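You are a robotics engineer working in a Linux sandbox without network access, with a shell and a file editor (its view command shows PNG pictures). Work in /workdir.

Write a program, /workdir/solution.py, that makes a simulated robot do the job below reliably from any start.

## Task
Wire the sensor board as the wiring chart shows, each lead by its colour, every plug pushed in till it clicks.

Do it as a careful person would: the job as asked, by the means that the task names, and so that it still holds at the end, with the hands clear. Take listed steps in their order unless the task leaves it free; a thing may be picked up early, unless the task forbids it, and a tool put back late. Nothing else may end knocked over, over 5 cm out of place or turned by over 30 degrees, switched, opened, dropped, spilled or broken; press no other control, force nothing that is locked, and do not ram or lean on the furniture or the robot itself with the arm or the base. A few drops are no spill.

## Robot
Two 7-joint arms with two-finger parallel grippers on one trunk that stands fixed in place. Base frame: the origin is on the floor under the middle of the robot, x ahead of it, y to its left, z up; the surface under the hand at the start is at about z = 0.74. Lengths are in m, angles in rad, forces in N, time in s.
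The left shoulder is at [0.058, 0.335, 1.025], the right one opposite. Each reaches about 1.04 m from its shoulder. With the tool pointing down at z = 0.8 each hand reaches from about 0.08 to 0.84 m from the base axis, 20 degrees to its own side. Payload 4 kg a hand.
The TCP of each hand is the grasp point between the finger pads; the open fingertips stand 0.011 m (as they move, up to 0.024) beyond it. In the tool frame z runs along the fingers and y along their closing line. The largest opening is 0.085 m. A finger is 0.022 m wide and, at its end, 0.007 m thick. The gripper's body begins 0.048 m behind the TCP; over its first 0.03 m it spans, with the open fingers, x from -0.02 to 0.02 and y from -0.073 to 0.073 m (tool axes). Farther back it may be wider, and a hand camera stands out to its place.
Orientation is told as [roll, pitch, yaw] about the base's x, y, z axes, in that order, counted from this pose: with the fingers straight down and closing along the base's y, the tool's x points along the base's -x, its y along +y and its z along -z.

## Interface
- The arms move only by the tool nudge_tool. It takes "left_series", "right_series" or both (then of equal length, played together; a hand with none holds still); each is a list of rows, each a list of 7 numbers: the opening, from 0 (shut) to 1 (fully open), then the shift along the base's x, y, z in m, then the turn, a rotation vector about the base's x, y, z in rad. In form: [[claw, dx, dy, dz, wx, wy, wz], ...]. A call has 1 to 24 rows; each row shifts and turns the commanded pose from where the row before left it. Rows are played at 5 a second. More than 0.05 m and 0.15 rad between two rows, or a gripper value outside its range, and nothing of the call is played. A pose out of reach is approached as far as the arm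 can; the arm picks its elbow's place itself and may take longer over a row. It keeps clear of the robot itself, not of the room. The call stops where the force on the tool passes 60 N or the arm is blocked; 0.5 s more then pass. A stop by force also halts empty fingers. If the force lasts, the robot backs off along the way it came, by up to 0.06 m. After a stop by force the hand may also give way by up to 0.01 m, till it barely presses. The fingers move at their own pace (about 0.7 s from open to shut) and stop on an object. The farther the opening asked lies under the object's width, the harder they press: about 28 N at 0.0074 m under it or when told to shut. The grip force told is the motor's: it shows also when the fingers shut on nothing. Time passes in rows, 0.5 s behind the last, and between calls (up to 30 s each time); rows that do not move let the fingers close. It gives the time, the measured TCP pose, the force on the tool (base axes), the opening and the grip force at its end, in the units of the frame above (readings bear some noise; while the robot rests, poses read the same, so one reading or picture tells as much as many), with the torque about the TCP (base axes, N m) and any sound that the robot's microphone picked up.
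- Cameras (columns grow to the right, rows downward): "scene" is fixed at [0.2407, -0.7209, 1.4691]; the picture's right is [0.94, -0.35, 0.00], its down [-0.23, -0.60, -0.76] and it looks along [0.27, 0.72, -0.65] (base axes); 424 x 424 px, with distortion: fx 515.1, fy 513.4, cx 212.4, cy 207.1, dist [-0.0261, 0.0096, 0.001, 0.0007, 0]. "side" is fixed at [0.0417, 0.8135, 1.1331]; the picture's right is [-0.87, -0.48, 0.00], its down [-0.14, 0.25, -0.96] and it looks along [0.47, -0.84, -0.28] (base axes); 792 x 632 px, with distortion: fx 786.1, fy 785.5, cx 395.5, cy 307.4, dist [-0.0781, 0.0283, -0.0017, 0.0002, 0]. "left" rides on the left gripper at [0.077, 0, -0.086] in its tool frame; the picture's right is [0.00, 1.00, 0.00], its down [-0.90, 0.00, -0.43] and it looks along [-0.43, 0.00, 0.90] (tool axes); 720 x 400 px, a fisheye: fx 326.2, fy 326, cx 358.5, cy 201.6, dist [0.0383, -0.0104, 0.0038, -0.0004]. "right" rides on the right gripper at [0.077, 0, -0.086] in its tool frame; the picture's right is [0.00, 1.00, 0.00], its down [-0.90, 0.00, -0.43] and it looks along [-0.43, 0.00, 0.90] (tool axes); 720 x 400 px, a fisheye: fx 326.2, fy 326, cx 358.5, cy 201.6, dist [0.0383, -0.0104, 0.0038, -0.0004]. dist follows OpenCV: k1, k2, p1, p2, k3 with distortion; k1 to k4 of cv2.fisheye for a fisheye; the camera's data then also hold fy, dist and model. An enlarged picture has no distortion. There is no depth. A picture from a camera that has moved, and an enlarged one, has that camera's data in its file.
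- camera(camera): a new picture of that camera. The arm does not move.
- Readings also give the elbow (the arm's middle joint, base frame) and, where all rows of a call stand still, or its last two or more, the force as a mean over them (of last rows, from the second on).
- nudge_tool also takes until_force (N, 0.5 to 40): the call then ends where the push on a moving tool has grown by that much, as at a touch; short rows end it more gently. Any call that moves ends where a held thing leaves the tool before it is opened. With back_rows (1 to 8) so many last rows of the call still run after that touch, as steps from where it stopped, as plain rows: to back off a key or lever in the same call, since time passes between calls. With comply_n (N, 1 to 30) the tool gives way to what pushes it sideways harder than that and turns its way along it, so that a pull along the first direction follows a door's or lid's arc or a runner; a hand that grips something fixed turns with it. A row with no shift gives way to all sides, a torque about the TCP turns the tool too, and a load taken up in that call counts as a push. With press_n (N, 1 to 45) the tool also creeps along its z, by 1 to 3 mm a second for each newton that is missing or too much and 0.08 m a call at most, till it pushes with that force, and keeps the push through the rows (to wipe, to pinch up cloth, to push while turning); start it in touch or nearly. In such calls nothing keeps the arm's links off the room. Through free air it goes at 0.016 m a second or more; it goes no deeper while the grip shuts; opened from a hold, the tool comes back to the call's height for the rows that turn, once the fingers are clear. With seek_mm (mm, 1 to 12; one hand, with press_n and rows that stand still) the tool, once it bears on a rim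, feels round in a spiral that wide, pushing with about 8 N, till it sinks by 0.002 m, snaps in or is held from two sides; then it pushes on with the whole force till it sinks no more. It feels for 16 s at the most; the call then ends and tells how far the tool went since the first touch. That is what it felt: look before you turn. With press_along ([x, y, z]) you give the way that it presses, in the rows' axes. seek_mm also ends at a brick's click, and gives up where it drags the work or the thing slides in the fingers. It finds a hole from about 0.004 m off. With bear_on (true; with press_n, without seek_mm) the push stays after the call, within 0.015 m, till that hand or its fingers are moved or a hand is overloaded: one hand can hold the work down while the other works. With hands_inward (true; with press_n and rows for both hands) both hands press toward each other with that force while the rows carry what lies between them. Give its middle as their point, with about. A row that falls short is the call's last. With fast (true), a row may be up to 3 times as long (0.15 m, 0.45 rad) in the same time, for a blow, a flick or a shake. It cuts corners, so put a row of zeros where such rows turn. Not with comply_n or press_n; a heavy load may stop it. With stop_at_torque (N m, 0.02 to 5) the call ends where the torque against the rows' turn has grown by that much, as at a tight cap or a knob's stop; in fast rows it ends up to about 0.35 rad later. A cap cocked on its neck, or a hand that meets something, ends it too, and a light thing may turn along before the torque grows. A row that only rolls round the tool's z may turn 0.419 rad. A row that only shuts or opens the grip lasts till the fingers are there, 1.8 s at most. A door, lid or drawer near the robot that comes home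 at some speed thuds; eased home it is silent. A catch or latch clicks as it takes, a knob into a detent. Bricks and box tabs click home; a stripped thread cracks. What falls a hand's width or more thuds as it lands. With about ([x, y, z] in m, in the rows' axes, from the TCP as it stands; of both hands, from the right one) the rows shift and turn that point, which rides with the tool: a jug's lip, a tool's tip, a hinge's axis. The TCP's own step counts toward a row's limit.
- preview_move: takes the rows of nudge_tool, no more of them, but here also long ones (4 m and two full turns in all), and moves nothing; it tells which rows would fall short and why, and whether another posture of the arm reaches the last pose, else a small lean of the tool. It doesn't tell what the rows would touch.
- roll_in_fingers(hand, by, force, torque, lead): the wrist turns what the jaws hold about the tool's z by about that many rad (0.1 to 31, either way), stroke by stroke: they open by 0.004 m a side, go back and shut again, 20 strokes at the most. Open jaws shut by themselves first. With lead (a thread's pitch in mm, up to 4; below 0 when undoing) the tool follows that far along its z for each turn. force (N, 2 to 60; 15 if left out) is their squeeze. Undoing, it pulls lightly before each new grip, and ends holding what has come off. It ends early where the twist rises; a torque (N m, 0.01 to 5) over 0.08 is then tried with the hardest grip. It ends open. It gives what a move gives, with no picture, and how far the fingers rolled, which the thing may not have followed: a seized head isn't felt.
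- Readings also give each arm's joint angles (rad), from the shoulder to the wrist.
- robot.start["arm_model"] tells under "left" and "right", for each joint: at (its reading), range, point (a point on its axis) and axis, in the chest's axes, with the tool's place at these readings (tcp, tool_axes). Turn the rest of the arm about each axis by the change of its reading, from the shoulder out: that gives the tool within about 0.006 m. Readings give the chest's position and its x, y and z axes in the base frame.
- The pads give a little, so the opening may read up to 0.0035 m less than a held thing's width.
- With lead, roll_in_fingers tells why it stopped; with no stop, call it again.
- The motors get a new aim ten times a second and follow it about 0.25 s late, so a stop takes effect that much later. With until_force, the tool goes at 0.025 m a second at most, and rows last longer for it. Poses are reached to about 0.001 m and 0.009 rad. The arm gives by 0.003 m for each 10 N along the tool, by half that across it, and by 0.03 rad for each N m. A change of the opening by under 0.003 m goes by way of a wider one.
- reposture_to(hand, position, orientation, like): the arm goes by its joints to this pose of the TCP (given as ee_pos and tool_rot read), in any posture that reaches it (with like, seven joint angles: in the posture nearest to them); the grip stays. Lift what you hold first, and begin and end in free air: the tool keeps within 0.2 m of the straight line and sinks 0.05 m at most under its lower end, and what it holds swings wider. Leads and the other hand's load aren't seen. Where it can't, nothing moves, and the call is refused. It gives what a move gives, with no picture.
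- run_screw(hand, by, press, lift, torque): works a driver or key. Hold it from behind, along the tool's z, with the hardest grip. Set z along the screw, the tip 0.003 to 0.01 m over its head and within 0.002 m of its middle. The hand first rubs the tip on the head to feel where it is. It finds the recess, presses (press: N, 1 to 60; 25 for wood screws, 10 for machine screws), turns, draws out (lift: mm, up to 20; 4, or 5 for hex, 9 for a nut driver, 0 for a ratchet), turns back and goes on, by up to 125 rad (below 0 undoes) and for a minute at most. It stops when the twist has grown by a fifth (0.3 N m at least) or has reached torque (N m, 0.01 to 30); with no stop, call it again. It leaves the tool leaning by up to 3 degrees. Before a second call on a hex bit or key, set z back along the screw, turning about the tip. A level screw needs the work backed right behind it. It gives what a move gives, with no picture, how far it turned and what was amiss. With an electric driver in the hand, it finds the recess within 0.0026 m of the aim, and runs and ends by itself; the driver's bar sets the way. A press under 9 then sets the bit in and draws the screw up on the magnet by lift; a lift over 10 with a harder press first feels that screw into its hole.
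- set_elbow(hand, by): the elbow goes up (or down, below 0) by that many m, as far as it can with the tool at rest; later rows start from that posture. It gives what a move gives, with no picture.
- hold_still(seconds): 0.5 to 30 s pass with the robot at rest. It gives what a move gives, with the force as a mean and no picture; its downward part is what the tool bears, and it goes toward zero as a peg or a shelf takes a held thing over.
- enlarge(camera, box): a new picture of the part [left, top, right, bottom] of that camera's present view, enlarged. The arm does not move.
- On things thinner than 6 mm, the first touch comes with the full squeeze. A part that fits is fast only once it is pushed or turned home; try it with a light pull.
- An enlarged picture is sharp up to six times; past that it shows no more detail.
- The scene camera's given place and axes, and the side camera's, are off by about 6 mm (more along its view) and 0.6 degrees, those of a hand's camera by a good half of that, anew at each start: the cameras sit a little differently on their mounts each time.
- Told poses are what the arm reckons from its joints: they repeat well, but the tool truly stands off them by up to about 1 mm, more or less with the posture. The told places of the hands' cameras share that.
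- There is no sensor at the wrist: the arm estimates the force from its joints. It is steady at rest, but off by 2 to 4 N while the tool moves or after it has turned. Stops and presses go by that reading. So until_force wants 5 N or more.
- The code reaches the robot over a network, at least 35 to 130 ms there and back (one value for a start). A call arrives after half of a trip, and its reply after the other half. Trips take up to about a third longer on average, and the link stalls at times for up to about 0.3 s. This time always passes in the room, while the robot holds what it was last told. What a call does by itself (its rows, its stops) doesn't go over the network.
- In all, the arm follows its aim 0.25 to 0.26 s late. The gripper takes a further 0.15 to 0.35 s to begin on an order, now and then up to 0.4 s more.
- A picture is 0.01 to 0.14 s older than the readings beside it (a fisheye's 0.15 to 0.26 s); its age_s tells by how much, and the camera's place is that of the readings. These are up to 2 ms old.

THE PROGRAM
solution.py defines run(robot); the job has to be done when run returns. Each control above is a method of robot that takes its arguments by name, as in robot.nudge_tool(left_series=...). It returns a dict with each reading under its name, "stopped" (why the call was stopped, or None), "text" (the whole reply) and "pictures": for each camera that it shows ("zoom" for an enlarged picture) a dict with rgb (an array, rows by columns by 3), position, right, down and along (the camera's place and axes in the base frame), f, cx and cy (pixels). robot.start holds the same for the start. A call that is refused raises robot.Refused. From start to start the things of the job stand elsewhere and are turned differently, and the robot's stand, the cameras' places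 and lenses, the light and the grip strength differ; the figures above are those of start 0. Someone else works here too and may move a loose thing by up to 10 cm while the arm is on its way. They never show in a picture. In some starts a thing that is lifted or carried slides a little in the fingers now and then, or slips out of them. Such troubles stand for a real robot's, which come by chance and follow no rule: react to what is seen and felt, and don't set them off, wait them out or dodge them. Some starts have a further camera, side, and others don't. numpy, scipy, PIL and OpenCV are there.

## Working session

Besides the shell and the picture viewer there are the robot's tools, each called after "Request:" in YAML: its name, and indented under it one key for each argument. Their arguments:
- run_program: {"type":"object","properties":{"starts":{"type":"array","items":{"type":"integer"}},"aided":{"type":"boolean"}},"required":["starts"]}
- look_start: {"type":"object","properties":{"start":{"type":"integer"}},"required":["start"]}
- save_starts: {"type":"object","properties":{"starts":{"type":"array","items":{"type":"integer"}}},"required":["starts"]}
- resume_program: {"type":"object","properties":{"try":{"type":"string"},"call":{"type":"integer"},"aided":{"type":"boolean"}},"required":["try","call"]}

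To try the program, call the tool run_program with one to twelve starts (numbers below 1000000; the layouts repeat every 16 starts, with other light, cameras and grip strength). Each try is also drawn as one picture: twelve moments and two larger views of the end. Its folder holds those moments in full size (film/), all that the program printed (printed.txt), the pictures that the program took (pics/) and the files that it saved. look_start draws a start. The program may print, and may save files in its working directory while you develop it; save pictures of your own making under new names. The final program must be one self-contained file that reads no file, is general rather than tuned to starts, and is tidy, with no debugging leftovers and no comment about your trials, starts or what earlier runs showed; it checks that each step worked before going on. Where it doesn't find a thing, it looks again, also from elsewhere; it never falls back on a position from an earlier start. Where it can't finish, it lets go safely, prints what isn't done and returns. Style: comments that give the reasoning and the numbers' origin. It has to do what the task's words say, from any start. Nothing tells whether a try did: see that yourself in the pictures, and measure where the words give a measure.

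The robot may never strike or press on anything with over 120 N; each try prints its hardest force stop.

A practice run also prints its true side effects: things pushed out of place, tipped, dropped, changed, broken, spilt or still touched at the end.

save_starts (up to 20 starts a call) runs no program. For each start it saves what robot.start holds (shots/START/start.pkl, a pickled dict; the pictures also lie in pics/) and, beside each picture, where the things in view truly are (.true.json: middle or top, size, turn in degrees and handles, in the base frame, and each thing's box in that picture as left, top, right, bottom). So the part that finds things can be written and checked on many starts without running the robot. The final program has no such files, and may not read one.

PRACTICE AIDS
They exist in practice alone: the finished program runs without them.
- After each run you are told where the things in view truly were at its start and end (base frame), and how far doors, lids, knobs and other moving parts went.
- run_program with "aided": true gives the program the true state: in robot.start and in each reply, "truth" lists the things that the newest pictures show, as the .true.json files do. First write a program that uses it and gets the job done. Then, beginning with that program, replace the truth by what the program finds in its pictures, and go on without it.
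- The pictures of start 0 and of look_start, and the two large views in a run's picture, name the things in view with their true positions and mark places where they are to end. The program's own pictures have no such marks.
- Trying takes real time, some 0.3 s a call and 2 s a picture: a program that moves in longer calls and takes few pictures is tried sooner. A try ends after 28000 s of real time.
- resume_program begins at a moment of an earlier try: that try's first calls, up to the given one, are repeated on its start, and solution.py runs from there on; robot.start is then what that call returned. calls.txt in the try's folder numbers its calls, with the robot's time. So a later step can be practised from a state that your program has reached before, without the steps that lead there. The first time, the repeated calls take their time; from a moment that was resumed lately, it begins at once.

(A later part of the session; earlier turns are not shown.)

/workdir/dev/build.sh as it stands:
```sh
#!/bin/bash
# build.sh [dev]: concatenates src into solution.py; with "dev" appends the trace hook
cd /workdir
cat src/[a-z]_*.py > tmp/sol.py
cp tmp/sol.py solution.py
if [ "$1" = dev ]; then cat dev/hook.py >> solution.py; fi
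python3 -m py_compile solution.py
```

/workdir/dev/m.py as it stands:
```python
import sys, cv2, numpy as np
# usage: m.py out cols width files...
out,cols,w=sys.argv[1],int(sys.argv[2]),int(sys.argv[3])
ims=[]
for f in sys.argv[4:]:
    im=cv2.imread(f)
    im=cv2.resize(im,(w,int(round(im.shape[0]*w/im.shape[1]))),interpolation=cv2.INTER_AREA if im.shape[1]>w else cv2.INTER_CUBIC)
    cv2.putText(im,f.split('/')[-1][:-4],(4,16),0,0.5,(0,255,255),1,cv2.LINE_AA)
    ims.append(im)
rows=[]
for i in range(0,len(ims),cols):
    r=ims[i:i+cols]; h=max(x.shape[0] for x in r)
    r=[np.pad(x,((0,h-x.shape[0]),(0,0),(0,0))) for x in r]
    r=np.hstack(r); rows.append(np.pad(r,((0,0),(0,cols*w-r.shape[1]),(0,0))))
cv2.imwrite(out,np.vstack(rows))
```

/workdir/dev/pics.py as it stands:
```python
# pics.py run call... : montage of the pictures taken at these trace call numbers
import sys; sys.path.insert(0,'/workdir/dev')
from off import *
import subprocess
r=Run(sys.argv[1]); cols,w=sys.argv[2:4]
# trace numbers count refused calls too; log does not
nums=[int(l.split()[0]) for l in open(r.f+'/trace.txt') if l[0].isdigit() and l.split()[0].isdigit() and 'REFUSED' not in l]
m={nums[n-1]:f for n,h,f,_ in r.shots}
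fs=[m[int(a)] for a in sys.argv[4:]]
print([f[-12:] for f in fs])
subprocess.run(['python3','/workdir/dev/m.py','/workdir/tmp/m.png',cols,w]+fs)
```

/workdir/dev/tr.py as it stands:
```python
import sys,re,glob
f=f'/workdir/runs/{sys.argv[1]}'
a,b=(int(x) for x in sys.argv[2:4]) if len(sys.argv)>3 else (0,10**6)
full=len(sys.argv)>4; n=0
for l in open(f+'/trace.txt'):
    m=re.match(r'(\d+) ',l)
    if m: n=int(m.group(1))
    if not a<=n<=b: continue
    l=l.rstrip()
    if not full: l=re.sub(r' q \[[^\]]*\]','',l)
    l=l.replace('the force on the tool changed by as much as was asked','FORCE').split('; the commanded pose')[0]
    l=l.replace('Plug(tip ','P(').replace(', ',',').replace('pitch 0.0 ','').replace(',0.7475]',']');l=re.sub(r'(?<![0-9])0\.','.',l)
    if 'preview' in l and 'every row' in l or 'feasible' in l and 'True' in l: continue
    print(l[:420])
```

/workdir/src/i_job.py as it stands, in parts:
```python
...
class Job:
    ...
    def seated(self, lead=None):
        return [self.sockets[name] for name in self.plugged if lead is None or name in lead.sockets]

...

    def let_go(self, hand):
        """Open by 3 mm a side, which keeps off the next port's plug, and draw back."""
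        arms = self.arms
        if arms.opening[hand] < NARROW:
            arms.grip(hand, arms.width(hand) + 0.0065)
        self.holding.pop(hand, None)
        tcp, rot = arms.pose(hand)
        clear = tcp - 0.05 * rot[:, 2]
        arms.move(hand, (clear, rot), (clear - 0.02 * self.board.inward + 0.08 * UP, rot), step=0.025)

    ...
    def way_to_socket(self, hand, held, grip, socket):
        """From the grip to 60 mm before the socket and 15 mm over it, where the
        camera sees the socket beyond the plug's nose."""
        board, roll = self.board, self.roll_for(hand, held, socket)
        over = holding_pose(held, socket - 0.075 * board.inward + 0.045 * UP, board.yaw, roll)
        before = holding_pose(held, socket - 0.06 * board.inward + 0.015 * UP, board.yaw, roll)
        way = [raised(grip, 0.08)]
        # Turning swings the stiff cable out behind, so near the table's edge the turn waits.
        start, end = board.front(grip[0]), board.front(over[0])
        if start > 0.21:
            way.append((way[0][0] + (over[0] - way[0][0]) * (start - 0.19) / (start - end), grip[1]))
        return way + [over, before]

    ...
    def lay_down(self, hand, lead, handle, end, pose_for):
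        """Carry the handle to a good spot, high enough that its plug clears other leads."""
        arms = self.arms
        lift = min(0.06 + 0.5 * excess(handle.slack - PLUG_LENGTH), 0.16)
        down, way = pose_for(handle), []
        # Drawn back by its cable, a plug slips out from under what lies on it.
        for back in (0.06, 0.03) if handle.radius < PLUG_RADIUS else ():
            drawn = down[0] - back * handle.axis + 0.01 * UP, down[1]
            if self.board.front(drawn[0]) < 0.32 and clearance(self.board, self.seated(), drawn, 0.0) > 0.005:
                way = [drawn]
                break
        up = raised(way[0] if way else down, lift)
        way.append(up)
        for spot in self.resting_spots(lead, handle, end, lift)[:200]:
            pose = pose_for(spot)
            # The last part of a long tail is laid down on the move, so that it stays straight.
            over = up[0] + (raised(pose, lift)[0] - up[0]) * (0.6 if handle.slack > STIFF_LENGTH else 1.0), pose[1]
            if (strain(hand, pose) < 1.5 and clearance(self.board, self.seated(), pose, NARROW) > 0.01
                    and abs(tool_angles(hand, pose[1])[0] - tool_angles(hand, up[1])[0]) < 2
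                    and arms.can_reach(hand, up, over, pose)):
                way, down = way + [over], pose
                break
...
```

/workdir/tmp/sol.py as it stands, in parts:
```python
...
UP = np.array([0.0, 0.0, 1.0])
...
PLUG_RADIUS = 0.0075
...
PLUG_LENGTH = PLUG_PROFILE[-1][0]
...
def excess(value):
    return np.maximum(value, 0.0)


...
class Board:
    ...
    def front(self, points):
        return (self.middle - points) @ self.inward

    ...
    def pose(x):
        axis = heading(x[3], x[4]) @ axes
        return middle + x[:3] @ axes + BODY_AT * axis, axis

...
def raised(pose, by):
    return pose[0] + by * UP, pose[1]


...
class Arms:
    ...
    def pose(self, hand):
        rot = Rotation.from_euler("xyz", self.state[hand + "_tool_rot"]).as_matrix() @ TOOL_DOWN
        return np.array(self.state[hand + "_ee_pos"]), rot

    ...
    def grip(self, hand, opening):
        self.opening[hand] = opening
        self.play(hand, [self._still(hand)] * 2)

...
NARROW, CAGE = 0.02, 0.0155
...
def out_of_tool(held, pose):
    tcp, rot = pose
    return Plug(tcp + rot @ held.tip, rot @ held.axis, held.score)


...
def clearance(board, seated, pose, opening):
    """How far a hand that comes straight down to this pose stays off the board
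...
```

View /workdir/tmp/m.png

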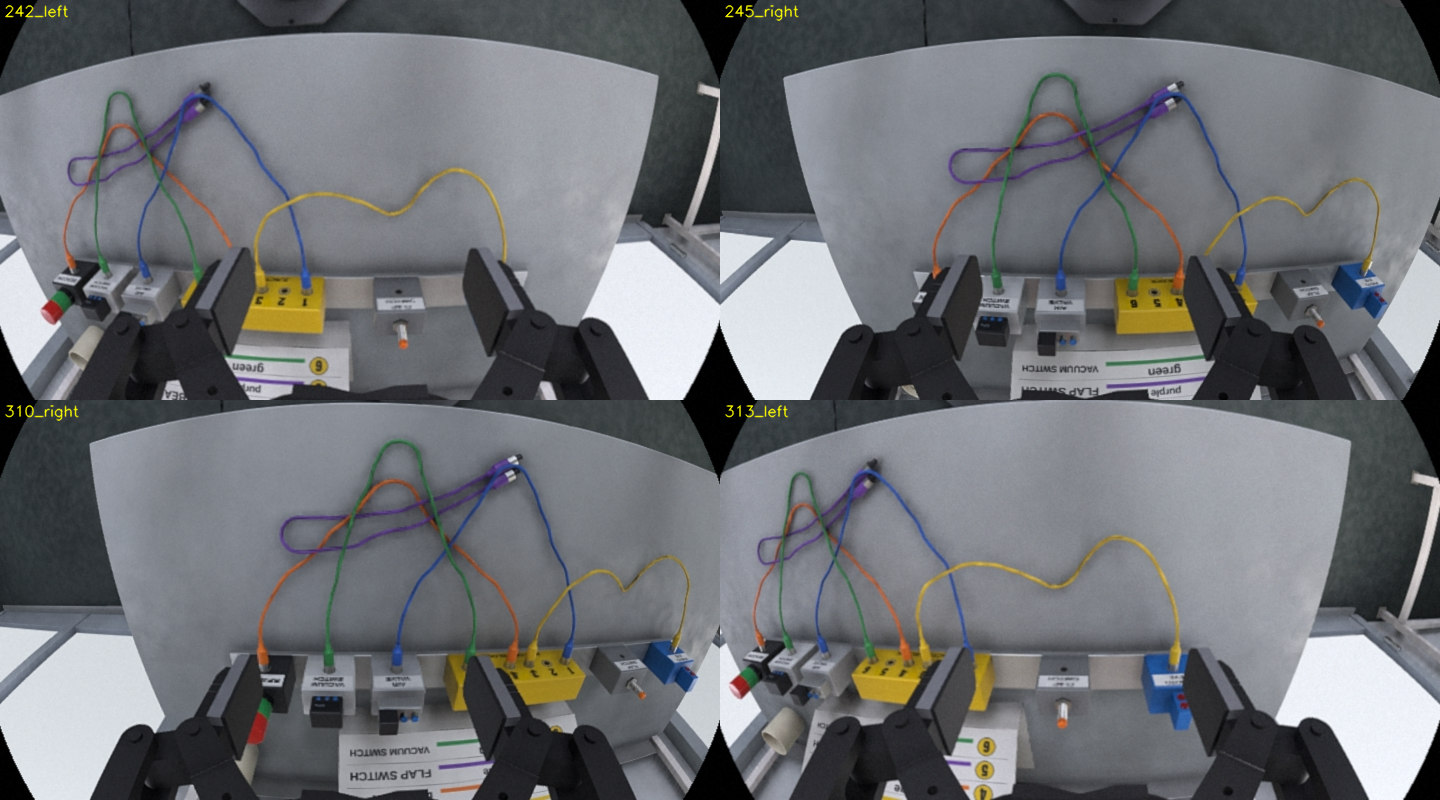

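View /workdir/tmp/m2.png

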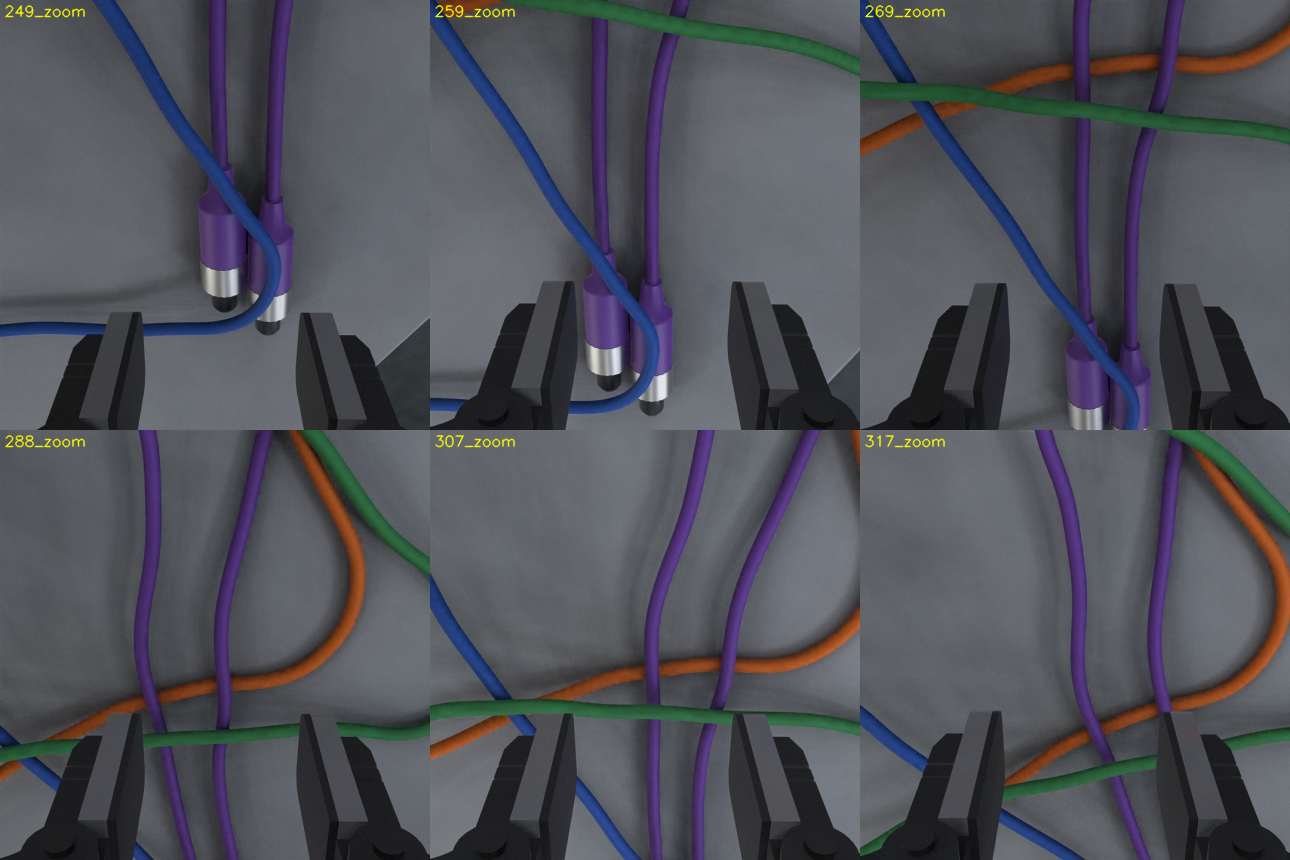

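```bash
cd /workdir; for r in 014_start14 014_start2 014_start3 014_start4 015_start6 015_start7 015_start8 015_start9 015_start11 015_start12; do echo $r $(cat runs/$r/printed.txt | tr '\n' ' '); done; python3 dev/pics.py 015_start5 3 400 271 193 202; cp tmp/m.png tmp/m1.png; python3 dev/pics.py 015_start10 3 400 367 376; cp tmp/m.png tmp/m2.png; python3 dev/tr.py 015_start7 194 203 | grep -E 'enl|fit|clut'; python3 - <<'EOF'
import cv2,numpy as np
a,b=cv2.imread('/workdir/tmp/m1.png'),cv2.imread('/workdir/tmp/m2.png')
b=np.pad(b,((0,0),(0,a.shape[1]-b.shape[1]),(0,0)))
cv2.imwrite('/workdir/tmp/m.png',np.vstack([a,b]))
EOF
```

```text
014_start14 4p 4~94 4~98 4d 1d [115R] 1~73 1p 3p 3d 6d 6~221 lead 3: has come out of the device for port 3. 3d [264R] [273R] [282R] 6~107 6p [326P] 5d 5p All leads are plugged in. real s 724
014_start2 4d 4p 1p 1d 3p [113R] [125D] 3~17 3d 5d 5~258 5p 6~72 [244R] 6p 6d All leads are plugged in. real s 539
014_start3 4p 4~154 4d 1p [96R] [108D] [121D] 1~113 1d 3p [184R] [193R] 3~85 3~72 3d 5d 5p 6p [315D] 6d All leads are plugged in. real s 644
014_start4 4d 4p 1d 1~102 1~87 1p 3p 3d 5d 5p 6d 6p All leads are plugged in. real s 470
015_start6 4d 4p 1p [86slip] 1d 3p [132R] [144D] [154R] [163R] 3~165 3d 5d 5p 6~73 6d 6p All leads are plugged in. real s 568
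015_start7 4d 4p 1p 1d [97R] [106R] 6d 6p 5p 5~126 [202 plug of lead 5 is held so that hand would meet board.] lead 1: has come out of port 1. 1p 5d 3~17 3p [297R] [306R] [315R] 3~159 3d All leads are plugged in. real s 726
015_start8 4d 4p 1p 1~120 1d [118R] 3~73 3d 3~186 3p 5d 5p 6p 6d All leads are plugged in. real s 589
015_start9 4d 4p 1p 1d 3p [122slip] [132R] [144D] 3~127 [175W] 3d 5d [222R] 5~107 5p 6~92 6d [302R] [314D] [324R] 6~114 6p All leads are plugged in. real s 763
015_start11 4d 4p 1p 1d 3~68 3d 3p 5d [170R] [179R] 5~152 [213SQ] 5p 6~71 6d 6p All leads are plugged in. real s 633
015_start12 4d 4p 1p 1d 3p [117R] [126R] [138D] 3~119 3d 5d [204R] 5~171 5~17 5p [265R] [274R] 6~91 6d 6p All leads are plugged in. real s 686
['311_zoom.png', '227_zoom.png', '237_zoom.png']
['412_zoom.png', '422_zoom.png']
194 enlarge l
   > fit_held_plug  = P([.5499,.264,.8052] yaw -1 pitch -.5 sc 1.00)
198 enlarge l
   > fit_held_plug  = P([.5508,.2666,.8057] yaw -1 pitch .6 sc .96)
202 enlarge l
   > fit_held_plug  = P([.5477,.2685,.8079] yaw -0 pitch 3.8 sc .76)
```

View /workdir/tmp/m.png

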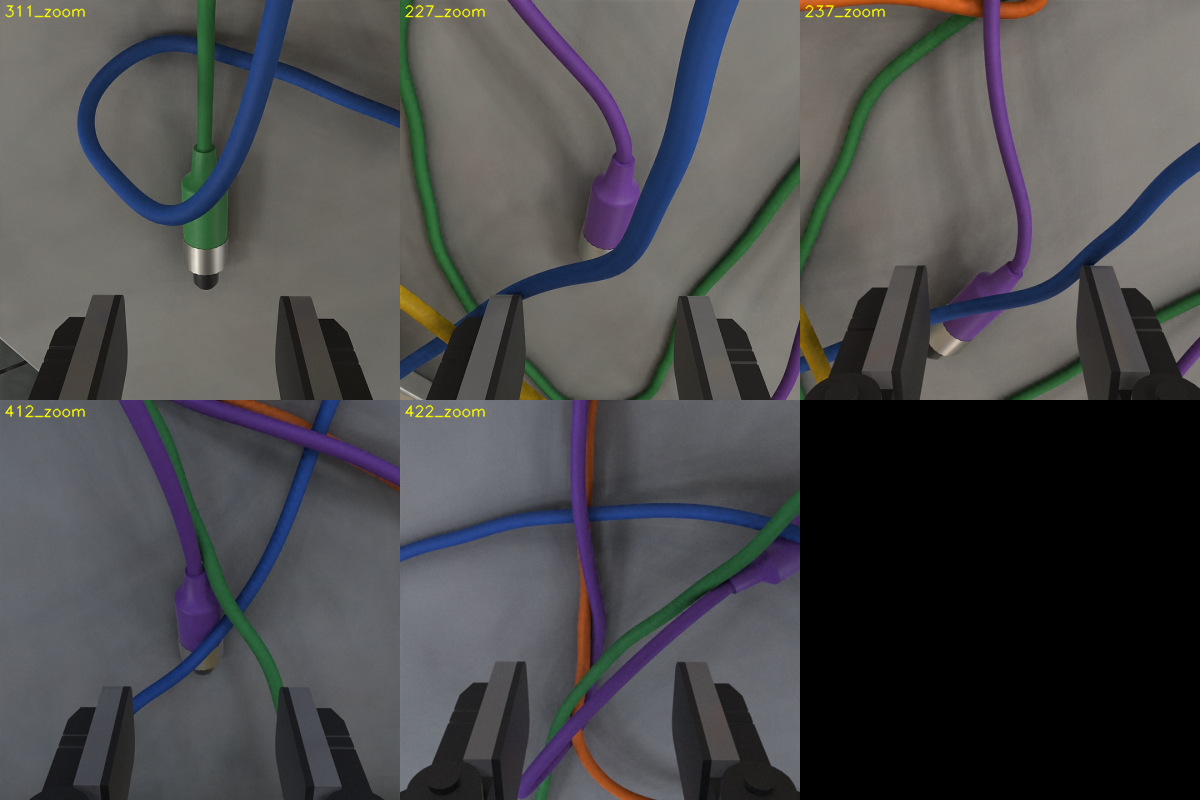

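```bash
cd /workdir; python3 dev/tr.py 015_start7 190 212 | cut -c1-170; python3 dev/pics.py 015_start7 3 420 194 198 202
```

```text
190 nudge l t354 [.5237,.1047,.7883] [.0,-.19,1.31] F [-.7,.2,1.6] op .022
191 nudge l t356 [.5242,.1044,.7658] [.0,-.19,1.31] F [.6,-1.2,-.8] op .022
## squeeze [left,lead 5,H([.525,.108] yaw 75 s .034)]
192 nudge l t357 [.5249,.1043,.7664] [.0,-.19,1.31] F [.9,-1.0,-.8] op .0149
193 nudge l t361 [.5111,.2645,.8246] [-.01,-.2,-.01] F [1.7,-9.5,-2.7] op .0149
194 enlarge l
   > fit_held_plug  = P([.5499,.264,.8052] yaw -1 pitch -.5 sc 1.00)
   > sockets [(-1.1,-.3,.79)]
195 nudge l t363 [.5629,.2667,.8087] [.0,-.2,-.01] F [-3.3,-12.1,-1.3] op .0149
196 nudge l t365 [.5708,.2622,.808] [-.0,-.18,-.03] F [-1.8,-6.2,-.5] op .0143 stopped in row 7 (left hand): FORCE
197 nudge l t367 [.5126,.2667,.8242] [-.01,-.21,-.0] F [2.2,-10.4,-2.3] op .0143
198 enlarge l
   > fit_held_plug  = P([.5508,.2666,.8057] yaw -1 pitch .6 sc .96)
   > sockets [(-.9,-.2,.91)]
199 nudge l t369 [.5635,.267,.8084] [.0,-.19,.0] F [-2.2,-12.7,-.6] op .0143
200 nudge l t371 [.5722,.2632,.8071] [-.0,-.17,-.02] F [-1.3,-4.8,.4] op .0143 stopped in row 7 (left hand): FORCE
201 nudge l t374 [.5127,.2682,.8244] [.0,-.21,.01] F [-.1,-6.8,-.8] op .0143
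202 enlarge l
   > fit_held_plug  = P([.5477,.2685,.8079] yaw -0 pitch 3.8 sc .76)
   > sockets [(-.9,-.5,.92)]
PRINT Setback: the plug of lead 5 is held so that the hand would meet the board.
## recover []
203 nudge l t376 [.4891,.2723,.8241] [.01,-.2,.02] F [-.8,.6,.1] op .0143 heard: pop
## lay_down [left,lead 5,H([.489,.268] yaw 0 s .034),None]
205 nudge l t378 [.4849,.2688,.7858] [.0,-.19,.01] F [.0,.0,-.4] op .0143
206 nudge l t380 [.4856,.2685,.7699] [.0,-.19,.0] F [.1,1.4,3.8] op .0143
207 nudge l t381 [.4853,.2689,.7696] [.0,-.19,.0] F [.6,2.2,3.0] op .0205
208 nudge l t383 [.4557,.268,.8982] [.0,-.19,.0] F [-1.1,1.5,.0] op .0205
## check_seated []
209 nudge l t385 [.524,.05,.9122] [-.0,-.42,.0] F [-.9,2.0,-.6] op .0853
210 enlarge l
   > sockets [(-.5,1.6,.94)]
PRINT lead 1: has come out of port 1.
211 enlarge l
   > sockets []
212 enlarge l
   > sockets []
['230_zoom.png', '234_zoom.png', '238_zoom.png']
```

View /workdir/tmp/m.png

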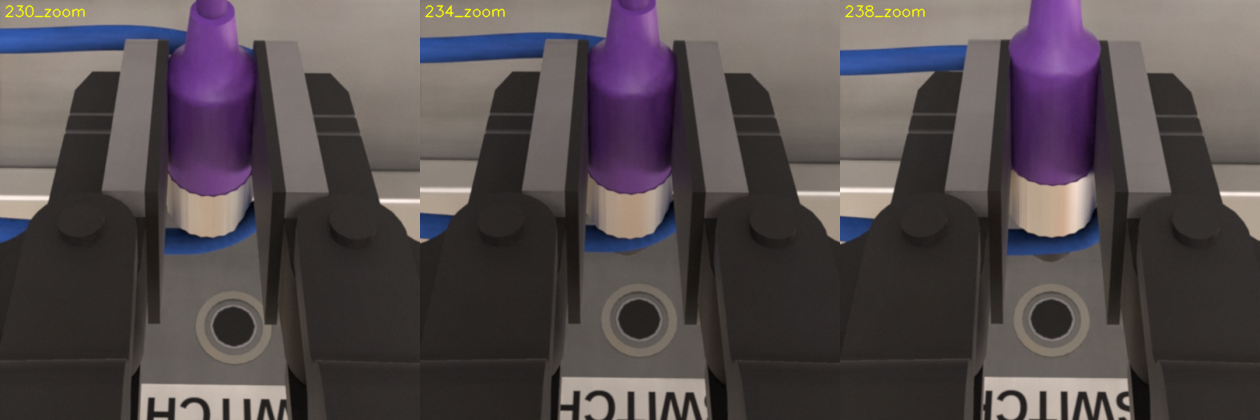

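```bash
cd /workdir; python3 dev/tr.py 015_start7 180 189 | grep -E 'enl|cam|fit|clut|##'| cut -c1-170; python3 dev/pics.py 015_start7 2 640 188 184
```

```text
182 camera r
184 camera l
## plug_in [left,lead 5,P([.5343,.1428] yaw 72 sc .83),the device for port 5]
188 enlarge l
   > fit_lying_plug  = P([.5339,.1411] yaw 75 sc 1.00)
   > clutter ooo
['223_zoom.png', '219_left.png']
```

View /workdir/tmp/m.png

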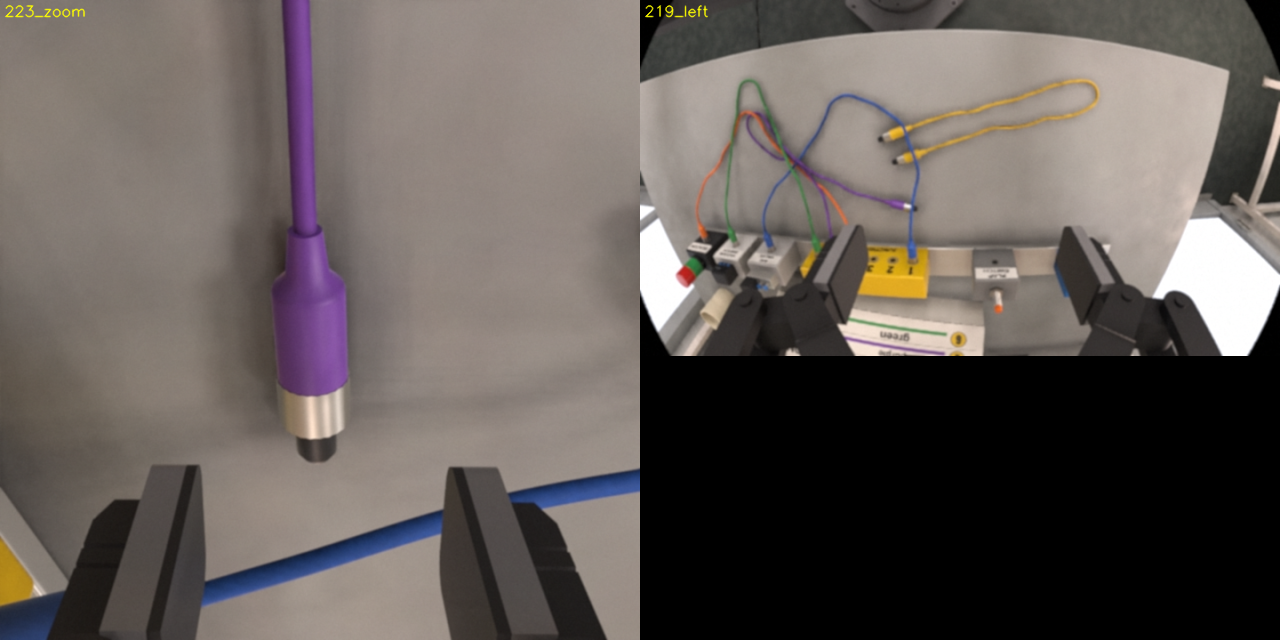

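```bash
cd /workdir; python3 - <<'EOF'
def sub(f,a,b):
    s=open(f).read(); assert s.count(a)==1,(f,a,s.count(a)); open(f,'w').write(s.replace(a,b))
J='src/i_job.py'
sub(J,'''    def let_go(self, hand):
''','''    def drawn_back(self, pose, axis, *distances):
        """The first move with a lead in the fingers. Drawn back, a plug slips out from
        under what lies or hangs over it; lifted at once, it would take that along."""
        for back in distances:
            drawn = pose[0] - back * axis + 0.01 * UP, pose[1]
            if self.board.front(drawn[0]) < 0.32 and clearance(self.board, self.seated(), drawn, CAGE) > 0.005:
                return drawn
        return raised(pose, 0.01)

    def let_go(self, hand):
''')
sub(J,'''        way = [raised(grip, 0.08)]
''','''        # The nose stands 23 mm beyond the pads.
        drawn = self.drawn_back(grip, out_of_tool(held, grip).axis, 0.025)
        up = raised(drawn, 0.07)
        way = [drawn, up]
''')
sub(J,'''        start, end = board.front(grip[0]), board.front(over[0])
        if start > 0.21:
            way.append((way[0][0] + (over[0] - way[0][0]) * (start - 0.19) / (start - end), grip[1]))''',
'''        start, end = board.front(up[0]), board.front(over[0])
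        if start > 0.21:
            way.append((up[0] + (over[0] - up[0]) * (start - 0.19) / (start - end), up[1]))''')
sub(J,'''        down, way = pose_for(handle), []
        # Drawn back by its cable, a plug slips out from under what lies on it.
        for back in (0.06, 0.03) if handle.radius < PLUG_RADIUS else ():
            drawn = down[0] - back * handle.axis + 0.01 * UP, down[1]
            if self.board.front(drawn[0]) < 0.32 and clearance(self.board, self.seated(), drawn, 0.0) > 0.005:
                way = [drawn]
                break
        up = raised(way[0] if way else down, lift)
        way.append(up)
''','''        down = pose_for(handle)
        drawn = self.drawn_back(down, handle.axis, min(handle.slack - 0.01, 0.06), 0.025)
        up = raised(drawn, lift)
        way = [drawn, up]
''')
EOF
sed -n '/def recover/,/# ---- the whole/p' src/i_job.py
```

```text
    def recover(self):
        """After a setback: lay down what is still held, and lift the hands clear."""
        arms, board = self.arms, self.board
        for hand in HANDS:
            tcp, rot = arms.pose(hand)
            lead = self.holding.pop(hand, None)
            if lead is not None and arms.width(hand) > 0.001 and tcp[2] > TABLE_Z + 0.04:
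                tcp = tcp - excess(0.12 - board.front(tcp)) * board.inward
                arms.move(hand, (tcp, rot), step=0.015)
                handle = Handle(np.r_[tcp[:2], LYING_Z], heading(tool_angles(hand, rot)[0]), PLUG_RADIUS, GRIPS_AT[0], LOW_GAP)
                self.lay_down(hand, lead, handle, None, plug_grip)
            elif tcp[2] < TABLE_Z + 0.2:
                self.let_go(hand)

    # ---- the whole
```

```bash
cd /workdir; python3 - <<'EOF'
def sub(f,a,b):
    s=open(f).read(); assert s.count(a)==1,(f,a,s.count(a)); open(f,'w').write(s.replace(a,b))
J='src/i_job.py'
sub(J,'''        drawn = self.drawn_back(down, handle.axis, min(handle.slack - 0.01, 0.06), 0.025)
        up = raised(drawn, lift)
''','''        drawn = self.drawn_back(arms.pose(hand), handle.axis, min(handle.slack - 0.01, 0.06), 0.025)
        up = np.r_[drawn[0][:2], down[0][2] + lift], down[1]
''')
sub(J,'lift = min(0.06 + 0.5 * excess(handle.slack - PLUG_LENGTH), 0.16)','lift = min(0.065 + 0.5 * excess(handle.slack - PLUG_LENGTH), 0.17)')
EOF
dev/build.sh dev
```

```text
(no output)
```

Request:
run_program:
  starts: [13,15,32,33,39,42,37,46]

```text
start 13: the program ran to its end; ended at 769 s after 420 calls; force stops 0; side effects: none; picture: runs/017_start13/film.png
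truly, at the start (base frame, m): yellow lead middle [0.542, 0.124, 0.743]; yellow plug middle [0.452, -0.021, 0.747], turned 155.0 degrees; yellow plug middle [0.491, -0.039, 0.747], turned 155.0 degrees; purple lead middle [0.433, -0.412, 0.743]; purple plug middle [0.407, -0.243, 0.747], turned -178.0 degrees; purple plug middle [0.449, -0.242, 0.747], turned -179.0 degrees; blue lead middle [0.611, 0.136, 0.744]; blue plug middle [0.563, -0.024, 0.747], turned -14.0 degrees; blue plug middle [0.604, -0.035, 0.747], turned -14.0 degrees; green lead middle [0.444, 0.203, 0.743]; green plug middle [0.356, 0.056, 0.747], turned 156.0 degrees; green plug middle [0.395, 0.039, 0.747], turned 156.0 degrees; orange lead middle [0.515, -0.322, 0.743]; orange plug middle [0.486, -0.154, 0.747], turned -177.0 degrees; orange plug middle [0.528, -0.152, 0.747], turned -178.0 degrees; wiring chart middle [0.848, -0.179, 0.903], turned -91.0 degrees
truly, at the end (base frame, m): yellow lead middle [0.572, 0.161, 0.768]; yellow plug middle [0.643, -0.032, 0.79], turned 34.0 degrees; yellow plug middle [0.643, 0.325, 0.789], turned 109.0 degrees; purple lead middle [0.516, -0.02, 0.768]; purple plug middle [0.643, 0.17, 0.79], turned 88.0 degrees; purple plug middle [0.643, -0.101, 0.79], turned 90.0 degrees; blue lead middle [0.488, -0.093, 0.763]; blue plug middle [0.642, -0.24, 0.79], turned 124.0 degrees; blue plug middle [0.643, 0.034, 0.79], turned -90.0 degrees; green lead middle [0.518, -0.266, 0.771]; green plug middle [0.643, -0.135, 0.79], turned 159.0 degrees; green plug middle [0.643, -0.335, 0.79], turned 85.0 degrees; orange lead middle [0.508, -0.255, 0.758]; orange plug middle [0.643, -0.067, 0.789], turned -15.0 degrees; orange plug middle [0.644, -0.43, 0.79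], turned 37.0 degrees
4d 4p 1p 1d 3p 3d lead 1: has come out of port 1.
1p 5d 5p 6p [235 plug of lead 6 is held so that hand would meet board.] lead 5: has come out of port 5.
5p 6d [314 plug in device for port 5 could not be pushed home.] [336 plug in device for port 5 could not be pushed home.] lead 5: has come out of the device for port 5.
5~292 5~309 5d All leads are plugged in.
real s 2018

start 15: the program ran to its end; ended at 946 s after 583 calls; force stops 0; side effects: none; picture: runs/017_start15/film.png
truly, at the start (base frame, m): yellow lead middle [0.513, 0.122, 0.743]; yellow plug middle [0.46, -0.04, 0.747], turned 169.0 degrees; yellow plug middle [0.502, -0.048, 0.747], turned 169.0 degrees; purple lead middle [0.404, -0.343, 0.743]; purple plug middle [0.373, -0.175, 0.747], turned -177.0 degrees; purple plug middle [0.415, -0.172, 0.747], turned -177.0 degrees; blue lead middle [0.671, 0.147, 0.789]; blue plug middle [0.578, 0.04, 0.747], turned -30.0 degrees; blue plug middle [0.613, 0.02, 0.747], turned -30.0 degrees; green lead middle [0.363, 0.184, 0.743]; green plug middle [0.345, 0.014, 0.747], turned -179.0 degrees; green plug middle [0.387, 0.015, 0.747], turned -179.0 degrees; orange lead middle [0.611, -0.289, 0.743]; orange plug middle [0.585, -0.12, 0.747], turned -178.0 degrees; orange plug middle [0.627, -0.119, 0.747], turned -179.0 degrees
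truly, at the end (base frame, m): yellow lead middle [0.572, 0.088, 0.769]; yellow plug middle [0.643, -0.082, 0.79], turned 98.0 degrees; yellow plug middle [0.643, 0.275, 0.789], turned 102.0 degrees; purple lead middle [0.499, -0.044, 0.762]; purple plug middle [0.643, 0.12, 0.789], turned -32.0 degrees; purple plug middle [0.643, -0.151, 0.791], turned -99.0 degrees; blue lead middle [0.53, -0.104, 0.762]; blue plug middle [0.642, -0.288, 0.79], turned 86.0 degrees; blue plug middle [0.643, -0.015, 0.789], turned 90.0 degrees; green lead middle [0.486, -0.262, 0.763]; green plug middle [0.644, -0.384, 0.79], turned -107.0 degrees; green plug middle [0.643, -0.185, 0.79], turned 102.0 degrees; orange lead middle [0.597, -0.392, 0.756]; orange plug middle [0.644, -0.48, 0.79], turned 63.0 degrees; orange plug middle [0.611, -0.137, 0.747], turned -9.0 degrees
s seen within reach.] [393 no loose plug or cable is seen within reach.] [397 no loose plug or cable is seen within reach.] [401 no loose plug or cable is seen within reach.] [405 no loose plug or cable is seen within reach.] [409 no loose plug or cable is seen within reach.] [413 no loose plug or cable is seen within reach.] [417 no loose plug or cable is seen within reach.] [421 no loose plug or cable is seen within reach.] [425 no loose plug or cable is seen within reach.] [429 no loose plug or cable is seen within reach.] [433 no loose plug or cable is seen within reach.] [437 no loose plug or cable is seen within reach.] [441 no loose plug or cable is seen within reach.] [445 no loose plug or cable is seen within reach.] [449 no loose plug or cable is seen within reach.] [453 no loose plug or cable is seen within reach.] [457 no loose plug or cable is seen within reach.] [461 no loose plug or cable is seen within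 reach.] [465 no loose plug or cable is seen within reach.] [469 no loose plug or cable is seen within reach.] [473 no loose plug or cable is seen within reach.] [477 no loose plug or cable is seen within reach.] [481 no loose plug or cable is seen within reach.] [485 no loose plug or cable is seen within reach.] [489 no loose plug or cable is seen within reach.] [493 no loose plug or cable is seen within reach.] [497 no loose plug or cable is seen within reach.] [501 no loose plug or cable is seen within reach.] [505 no loose plug or cable is seen within reach.] [509 no loose plug or cable is seen within reach.] [513 no loose plug or cable is seen within reach.] [517 no loose plug or cable is seen within reach.] [521 no loose plug or cable is seen within reach.] [525 no loose plug or cable is seen within reach.] [529 no loose plug or cable is seen within reach.] [533 no loose plug or cable is seen within reach.] [537 no loose plug or cable is seen within reach.] [541 no loose plug or cable is seen within reach.] [545 no loose plug or cable is seen within reach.] [549 no loose plug or cable is seen within reach.] [553 no loose plug or cable is seen within reach.] [557 no loose plug or cable is seen within reach.] [561 no loose plug or cable is seen within reach.] [565 no loose plug or cable is seen within reach.] [569 no loose plug or cable is seen within reach.] [573 no loose plug or cable is seen within reach.] [577 no loose plug or cable is seen within reach.] [581 no loose plug or cable is seen within reach.] Not done: port 4.
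real s 2162

start 32: the program ran to its end; ended at 1118 s after 524 calls; force stops 0; side effects: none; picture: runs/017_start32/film.png
truly, at the start (base frame, m): yellow lead middle [0.434, 0.34, 0.743]; yellow plug middle [0.363, 0.18, 0.748], turned -178.0 degrees; yellow plug middle [0.412, 0.175, 0.748], turned -160.0 degrees; purple lead middle [0.323, -0.176, 0.743]; purple plug middle [0.269, -0.014, 0.747], turned -169.0 degrees; purple plug middle [0.31, -0.005, 0.747], turned -169.0 degrees; blue lead middle [0.387, 0.241, 0.745]; blue plug middle [0.414, 0.064, 0.747], turned 12.0 degrees; blue plug middle [0.447, 0.095, 0.747], turned 4.0 degrees; green lead middle [0.305, 0.252, 0.743]; green plug middle [0.275, 0.084, 0.747], turned 177.0 degrees; green plug middle [0.317, 0.082, 0.747], turned 177.0 degrees; orange lead middle [0.464, -0.233, 0.743]; orange plug middle [0.382, -0.083, 0.747], turned -159.0 degrees; orange plug middle [0.421, -0.067, 0.747], turned -159.0 degrees; wiring chart middle [0.805, -0.035, 0.903], turned -92.0 degrees
truly, at the end (base frame, m): yellow lead middle [0.451, 0.153, 0.777]; yellow plug middle [0.543, 0.018, 0.79], turned 87.0 degrees; yellow plug middle [0.543, 0.373, 0.79], turned 94.0 degrees; purple lead middle [0.414, 0.103, 0.759]; purple plug middle [0.543, -0.051, 0.79], turned 92.0 degrees; purple plug middle [0.543, 0.22, 0.79], turned 78.0 degrees; blue lead middle [0.413, -0.024, 0.777]; blue plug middle [0.543, -0.19, 0.79], turned -176.0 degrees; blue plug middle [0.543, 0.084, 0.789], turned 144.0 degrees; green lead middle [0.452, -0.083, 0.777]; green plug middle [0.543, -0.284, 0.79], turned 82.0 degrees; green plug middle [0.543, -0.084, 0.79], turned -102.0 degrees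; orange lead middle [0.459, -0.225, 0.761]; orange plug middle [0.543, -0.017, 0.789], turned -101.0 degrees; orange plug middle [0.543, -0.38, 0.79], turned -57.0 degrees
4d 4p 1p 1d [96R] [105R] 5~97 5p 5~205 [171W] 5~72 5d [221R] 6p [250R] [259R] 6~253 [293caught] 6~195 6~209 [329caught] 6~187 3p [360R] 3~73 3d 6~163 [430W] [442R] [458caught] 6~82 [470P] 6~81 6d All leads are plugged in.
real s 2540

start 33: the program ran to its end; ended at 723 s after 503 calls; force stops 0; side effects: none; picture: runs/017_start33/film.png
truly, at the start (base frame, m): yellow lead middle [0.577, 0.103, 0.743]; yellow plug middle [0.507, -0.053, 0.747], turned 163.0 degrees; yellow plug middle [0.547, -0.065, 0.747], turned 162.0 degrees; purple lead middle [0.559, -0.441, 0.745]; purple plug middle [0.456, -0.3, 0.748], turned -144.0 degrees; purple plug middle [0.497, -0.286, 0.748], turned 2.0 degrees; blue lead middle [0.701, 0.127, 0.781]; blue plug middle [0.607, 0.008, 0.747], turned -30.0 degrees; blue plug middle [0.643, -0.012, 0.747], turned -31.0 degrees; green lead middle [0.38, 0.162, 0.741]; green plug middle [0.416, -0.006, 0.747], turned -160.0 degrees; green plug middle [0.455, 0.009, 0.747], turned -160.0 degrees; orange lead middle [0.559, -0.355, 0.744]; orange plug middle [0.615, -0.192, 0.747], turned -29.0 degrees; orange plug middle [0.653, -0.216, 0.747], turned -17.0 degrees
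truly, at the end (base frame, m): yellow lead middle [0.616, 0.135, 0.771]; yellow plug middle [0.693, -0.082, 0.79], turned 79.0 degrees; yellow plug middle [0.693, 0.275, 0.79], turned -111.0 degrees; purple lead middle [0.573, -0.082, 0.786]; purple plug middle [0.693, 0.12, 0.789], turned 26.0 degrees; purple plug middle [0.693, -0.151, 0.79], turned -89.0 degrees; blue lead middle [0.642, -0.111, 0.781]; blue plug middle [0.693, -0.29, 0.789], turned -93.0 degrees; blue plug middle [0.693, -0.015, 0.789], turned 111.0 degrees; green lead middle [0.533, -0.281, 0.762]; green plug middle [0.693, -0.385, 0.789], turned -97.0 degrees; green plug middle [0.693, -0.185, 0.789], turned 126.0 degrees; orange lead middle [0.58, -0.27, 0.774]; orange plug middle [0.693, -0.117, 0.789], turned -62.0 degrees; orange plug middle [0.694, -0.479, 0.79], turned -87.0 degrees
4d 4p 1p [85D] 1~91 [118 plug of lead 1 is held so that hand would meet board.] [139 plug of lead 1 is held so that hand would meet board.] 1d 3p 3d 6d 6p [248D] [257R] [438 right hand fell short of its goal.] [447R] 5p 5d All leads are plugged in.
real s 2074

start 39: the program ran to its end; ended at 601 s after 307 calls; force stops 0; side effects: none; picture: runs/017_start39/film.png
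truly, at the start (base frame, m): yellow lead middle [0.376, 0.292, 0.743]; yellow plug middle [0.403, 0.125, 0.747], turned -164.0 degrees; yellow plug middle [0.444, 0.134, 0.747], turned -164.0 degrees; purple lead middle [0.444, -0.13, 0.743]; purple plug middle [0.361, 0.021, 0.747], turned -160.0 degrees; purple plug middle [0.401, 0.034, 0.747], turned -158.0 degrees; blue lead middle [0.53, 0.282, 0.743]; blue plug middle [0.501, 0.114, 0.747], turned -3.0 degrees; blue plug middle [0.543, 0.111, 0.747], turned -2.0 degrees; green lead middle [0.29, 0.417, 0.743]; green plug middle [0.31, 0.235, 0.747], turned -170.0 degrees; green plug middle [0.347, 0.276, 0.748], turned -179.0 degrees; orange lead middle [0.432, -0.266, 0.745]; orange plug middle [0.501, -0.11, 0.748], turned 157.0 degrees; orange plug middle [0.527, -0.126, 0.748], turned -43.0 degrees
truly, at the end (base frame, m): yellow lead middle [0.457, 0.248, 0.761]; yellow plug middle [0.593, 0.067, 0.79], turned 124.0 degrees; yellow plug middle [0.593, 0.425, 0.79], turned 161.0 degrees; purple lead middle [0.518, 0.081, 0.776]; purple plug middle [0.593, 0.27, 0.79], turned 89.0 degrees; purple plug middle [0.593, -0.001, 0.789], turned 92.0 degrees; blue lead middle [0.442, -0.001, 0.758]; blue plug middle [0.593, -0.14, 0.789], turned -142.0 degrees; blue plug middle [0.593, 0.135, 0.79], turned 112.0 degrees; green lead middle [0.433, -0.137, 0.76]; green plug middle [0.593, -0.235, 0.79], turned 133.0 degrees; green plug middle [0.593, -0.035, 0.789], turned -120.0 degrees; orange lead middle [0.458, -0.147, 0.759]; orange plug middle [0.593, 0.033, 0.79], turned 84.0 degrees; orange plug middle [0.593, -0.33, 0.79], turned -87.0 degrees
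4d 4p 1p 1d 3p [115R] 3~98 3~81 3d 5d [196R] 5~77 5~199 5p 6d 6p All leads are plugged in.
real s 1658

start 42: the program ran to its end; ended at 599 s after 286 calls; force stops 0; side effects: none; picture: runs/017_start42/film.png
truly, at the start (base frame, m): yellow lead middle [0.495, 0.28, 0.744]; yellow plug middle [0.442, 0.116, 0.747], turned 172.0 degrees; yellow plug middle [0.478, 0.113, 0.747], turned 171.0 degrees; purple lead middle [0.469, -0.197, 0.745]; purple plug middle [0.366, -0.06, 0.747], turned -149.0 degrees; purple plug middle [0.403, -0.04, 0.747], turned -151.0 degrees; blue lead middle [0.545, 0.258, 0.744]; blue plug middle [0.529, 0.091, 0.747], turned -6.0 degrees; blue plug middle [0.567, 0.088, 0.747], turned 2.0 degrees; green lead middle [0.356, 0.366, 0.743]; green plug middle [0.386, 0.198, 0.747], turned -163.0 degrees; green plug middle [0.427, 0.21, 0.747], turned -163.0 degrees; orange lead middle [0.487, -0.178, 0.744]; orange plug middle [0.535, -0.016, 0.747], turned -15.0 degrees; orange plug middle [0.573, -0.03, 0.747], turned -21.0 degrees; wiring chart middle [0.871, -0.013, 0.903], turned -88.0 degrees
truly, at the end (base frame, m): yellow lead middle [0.514, 0.239, 0.764]; yellow plug middle [0.643, 0.067, 0.79], turned 87.0 degrees; yellow plug middle [0.643, 0.425, 0.791], turned 88.0 degrees; purple lead middle [0.536, 0.067, 0.78]; purple plug middle [0.642, 0.269, 0.79], turned -91.0 degrees; purple plug middle [0.643, -0.001, 0.79], turned -92.0 degrees; blue lead middle [0.501, 0.019, 0.757]; blue plug middle [0.643, -0.14, 0.789], turned 152.0 degrees; blue plug middle [0.643, 0.135, 0.789], turned 122.0 degrees; green lead middle [0.486, -0.112, 0.762]; green plug middle [0.643, -0.235, 0.789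], turned -128.0 degrees; green plug middle [0.643, -0.035, 0.79], turned 91.0 degrees; orange lead middle [0.533, -0.123, 0.776]; orange plug middle [0.643, 0.033, 0.79], turned 82.0 degrees; orange plug middle [0.643, -0.329, 0.789], turned -87.0 degrees
4d 4p 1p 1d 6d 6p 3~94 3d [167P] 3~120 3p 5d [233R] 5~135 5p All leads are plugged in.
real s 1680

start 37: the program ran to its end; ended at 1396 s after 773 calls; force stops 0; side effects: none; picture: runs/017_start37/film.png
truly, at the start (base frame, m): yellow lead middle [0.459, 0.175, 0.747]; yellow plug middle [0.5, 0.013, 0.747], turned -158.0 degrees; yellow plug middle [0.539, 0.029, 0.747], turned -158.0 degrees; purple lead middle [0.414, -0.296, 0.743]; purple plug middle [0.443, -0.127, 0.747], turned 163.0 degrees; purple plug middle [0.483, -0.139, 0.747], turned 162.0 degrees; blue lead middle [0.576, 0.261, 0.744]; blue plug middle [0.621, 0.098, 0.747], turned -160.0 degrees; blue plug middle [0.66, 0.112, 0.747], turned -157.0 degrees; green lead middle [0.489, 0.283, 0.744]; green plug middle [0.417, 0.129, 0.747], turned 162.0 degrees; green plug middle [0.458, 0.115, 0.747], turned 162.0 degrees; orange lead middle [0.647, -0.287, 0.743]; orange plug middle [0.608, -0.121, 0.747], turned -174.0 degrees; orange plug middle [0.65, -0.117, 0.747], turned -175.0 degrees
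truly, at the end (base frame, m): yellow lead middle [0.524, 0.011, 0.75]; yellow plug middle [0.404, -0.103, 0.748], turned 152.0 degrees; yellow plug middle [0.593, 0.038, 0.763], turned -33.0 degrees; purple lead middle [0.613, 0.015, 0.771]; purple plug middle [0.693, 0.22, 0.79], turned 82.0 degrees; purple plug middle [0.693, -0.051, 0.79], turned 89.0 degrees; blue lead middle [0.57, -0.041, 0.768]; blue plug middle [0.694, -0.19, 0.79], turned -90.0 degrees; blue plug middle [0.693, 0.085, 0.79], turned -92.0 degrees; green lead middle [0.623, -0.103, 0.778]; green plug middle [0.693, -0.284, 0.79], turned -97.0 degrees; green plug middle [0.693, -0.085, 0.79], turned 90.0 degrees; orange lead middle [0.562, -0.18, 0.76]; orange plug middle [0.693, -0.017, 0.79], turned -82.0 degrees; orange plug middle [0.694, -0.38, 0.79], turned -69.0 degrees
4d 4p 1p [86slip] 1d [114P] 5d [142R] 5~69 5p 6d 6p [225P] [234P] [239 no loose plug or cable is seen within reach.] [247P] [256P] [261 no loose plug or cable is seen within reach.] [265 no loose plug or cable is seen within reach.] [273P] [282P] [291P] [300P] [309P] [318P] [327P] [332 no loose plug or cable is seen within reach.] [340P] [349P] [358R] [367P] [376P] [385P] [390 no loose plug or cable is seen within reach.] [398P] [407P] [416P] [425P] [434P] [443P] [452P] [461P] [466 no loose plug or cable is seen within reach.] [474P] [483R] [492P] [501P] 3~17 [537SQ] [551P] [556 no loose plug or cable is seen within reach.] [560 no loose plug or cable is seen within reach.] [568P] [573 no loose plug or cable is seen within reach.] [577 no loose plug or cable is seen within reach.] [585P] [594P] [603P] [612P] [621P] [630R] [639R] [648P] [653 no loose plug or cable is seen within reach.] [661P] [670P] [679P] [684 no loose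 plug or cable is seen within reach.] [692P] [697 no loose plug or cable is seen within reach.] [705P] [714P] [719 no loose plug or cable is seen within reach.] [727P] [732 no loose plug or cable is seen within reach.] [736 no loose plug or cable is seen within reach.] [744P] [753P] [762P] [771P] Not done: port 3, the device for port 3.
real s 2429

start 46: the program ran to its end; ended at 1642 s after 859 calls; force stops 0; side effects: none; picture: runs/017_start46/film.png
truly, at the start (base frame, m): yellow lead middle [0.39, 0.115, 0.744]; yellow plug middle [0.39, -0.055, 0.747], turned 8.0 degrees; yellow plug middle [0.432, -0.051, 0.748], turned 8.0 degrees; purple lead middle [0.299, -0.303, 0.742]; purple plug middle [0.374, -0.15, 0.747], turned -34.0 degrees; purple plug middle [0.409, -0.173, 0.747], turned -34.0 degrees; blue lead middle [0.557, 0.211, 0.743]; blue plug middle [0.538, 0.05, 0.747], turned -15.0 degrees; blue plug middle [0.579, 0.039, 0.747], turned -14.0 degrees; green lead middle [0.352, 0.239, 0.743]; green plug middle [0.319, 0.072, 0.747], turned 176.0 degrees; green plug middle [0.361, 0.069, 0.748], turned -166.0 degrees; orange lead middle [0.576, -0.381, 0.743]; orange plug middle [0.541, -0.214, 0.747], turned -175.0 degrees; orange plug middle [0.583, -0.211, 0.747], turned -176.0 degrees
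truly, at the end (base frame, m): yellow lead middle [0.521, 0.14, 0.768]; yellow plug middle [0.593, -0.032, 0.79], turned -104.0 degrees; yellow plug middle [0.593, 0.324, 0.789], turned -98.0 degrees; purple lead middle [0.448, 0.022, 0.759]; purple plug middle [0.593, 0.17, 0.79], turned -81.0 degrees; purple plug middle [0.594, -0.101, 0.79], turned -89.0 degrees; blue lead middle [0.505, -0.023, 0.764]; blue plug middle [0.593, -0.239, 0.789], turned -112.0 degrees; blue plug middle [0.593, 0.036, 0.79], turned 91.0 degrees; green lead middle [0.492, -0.084, 0.768]; green plug middle [0.594, -0.335, 0.79], turned 149.0 degrees; green plug middle [0.464, 0.033, 0.752], turned 178.0 degrees; orange lead middle [0.457, -0.251, 0.758]; orange plug middle [0.593, -0.068, 0.789], turned 44.0 degrees; orange plug middle [0.593, -0.43, 0.789], turned 80.0 degrees
4p 4~95 4d 1d 1~71 1p 3p 3d 5p 5~72 5~17 5d 6d [263R] [272R] [281R] [290R] [299R] [308R] [317R] [326R] [335R] [344R] [353R] [362R] [371R] [380R] [389R] [398R] [407R] [416R] [425R] [434R] [443R] [452R] [461R] [470R] [479R] [488R] [497R] [506R] [515R] [524R] [533R] [542R] [551R] [560R] [569R] [578R] [587R] [596R] [605R] [614R] [623R] [632R] [641R] [650R] [659R] [668R] [677P] [686R] [695R] [704R] [713R] [722R] [731R] [740R] [749R] [758R] [767R] [776R] [785R] [794R] [803R] [812R] [821R] [830R] [839R] [848R] [857R] Not done: port 6.
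real s 2761
```

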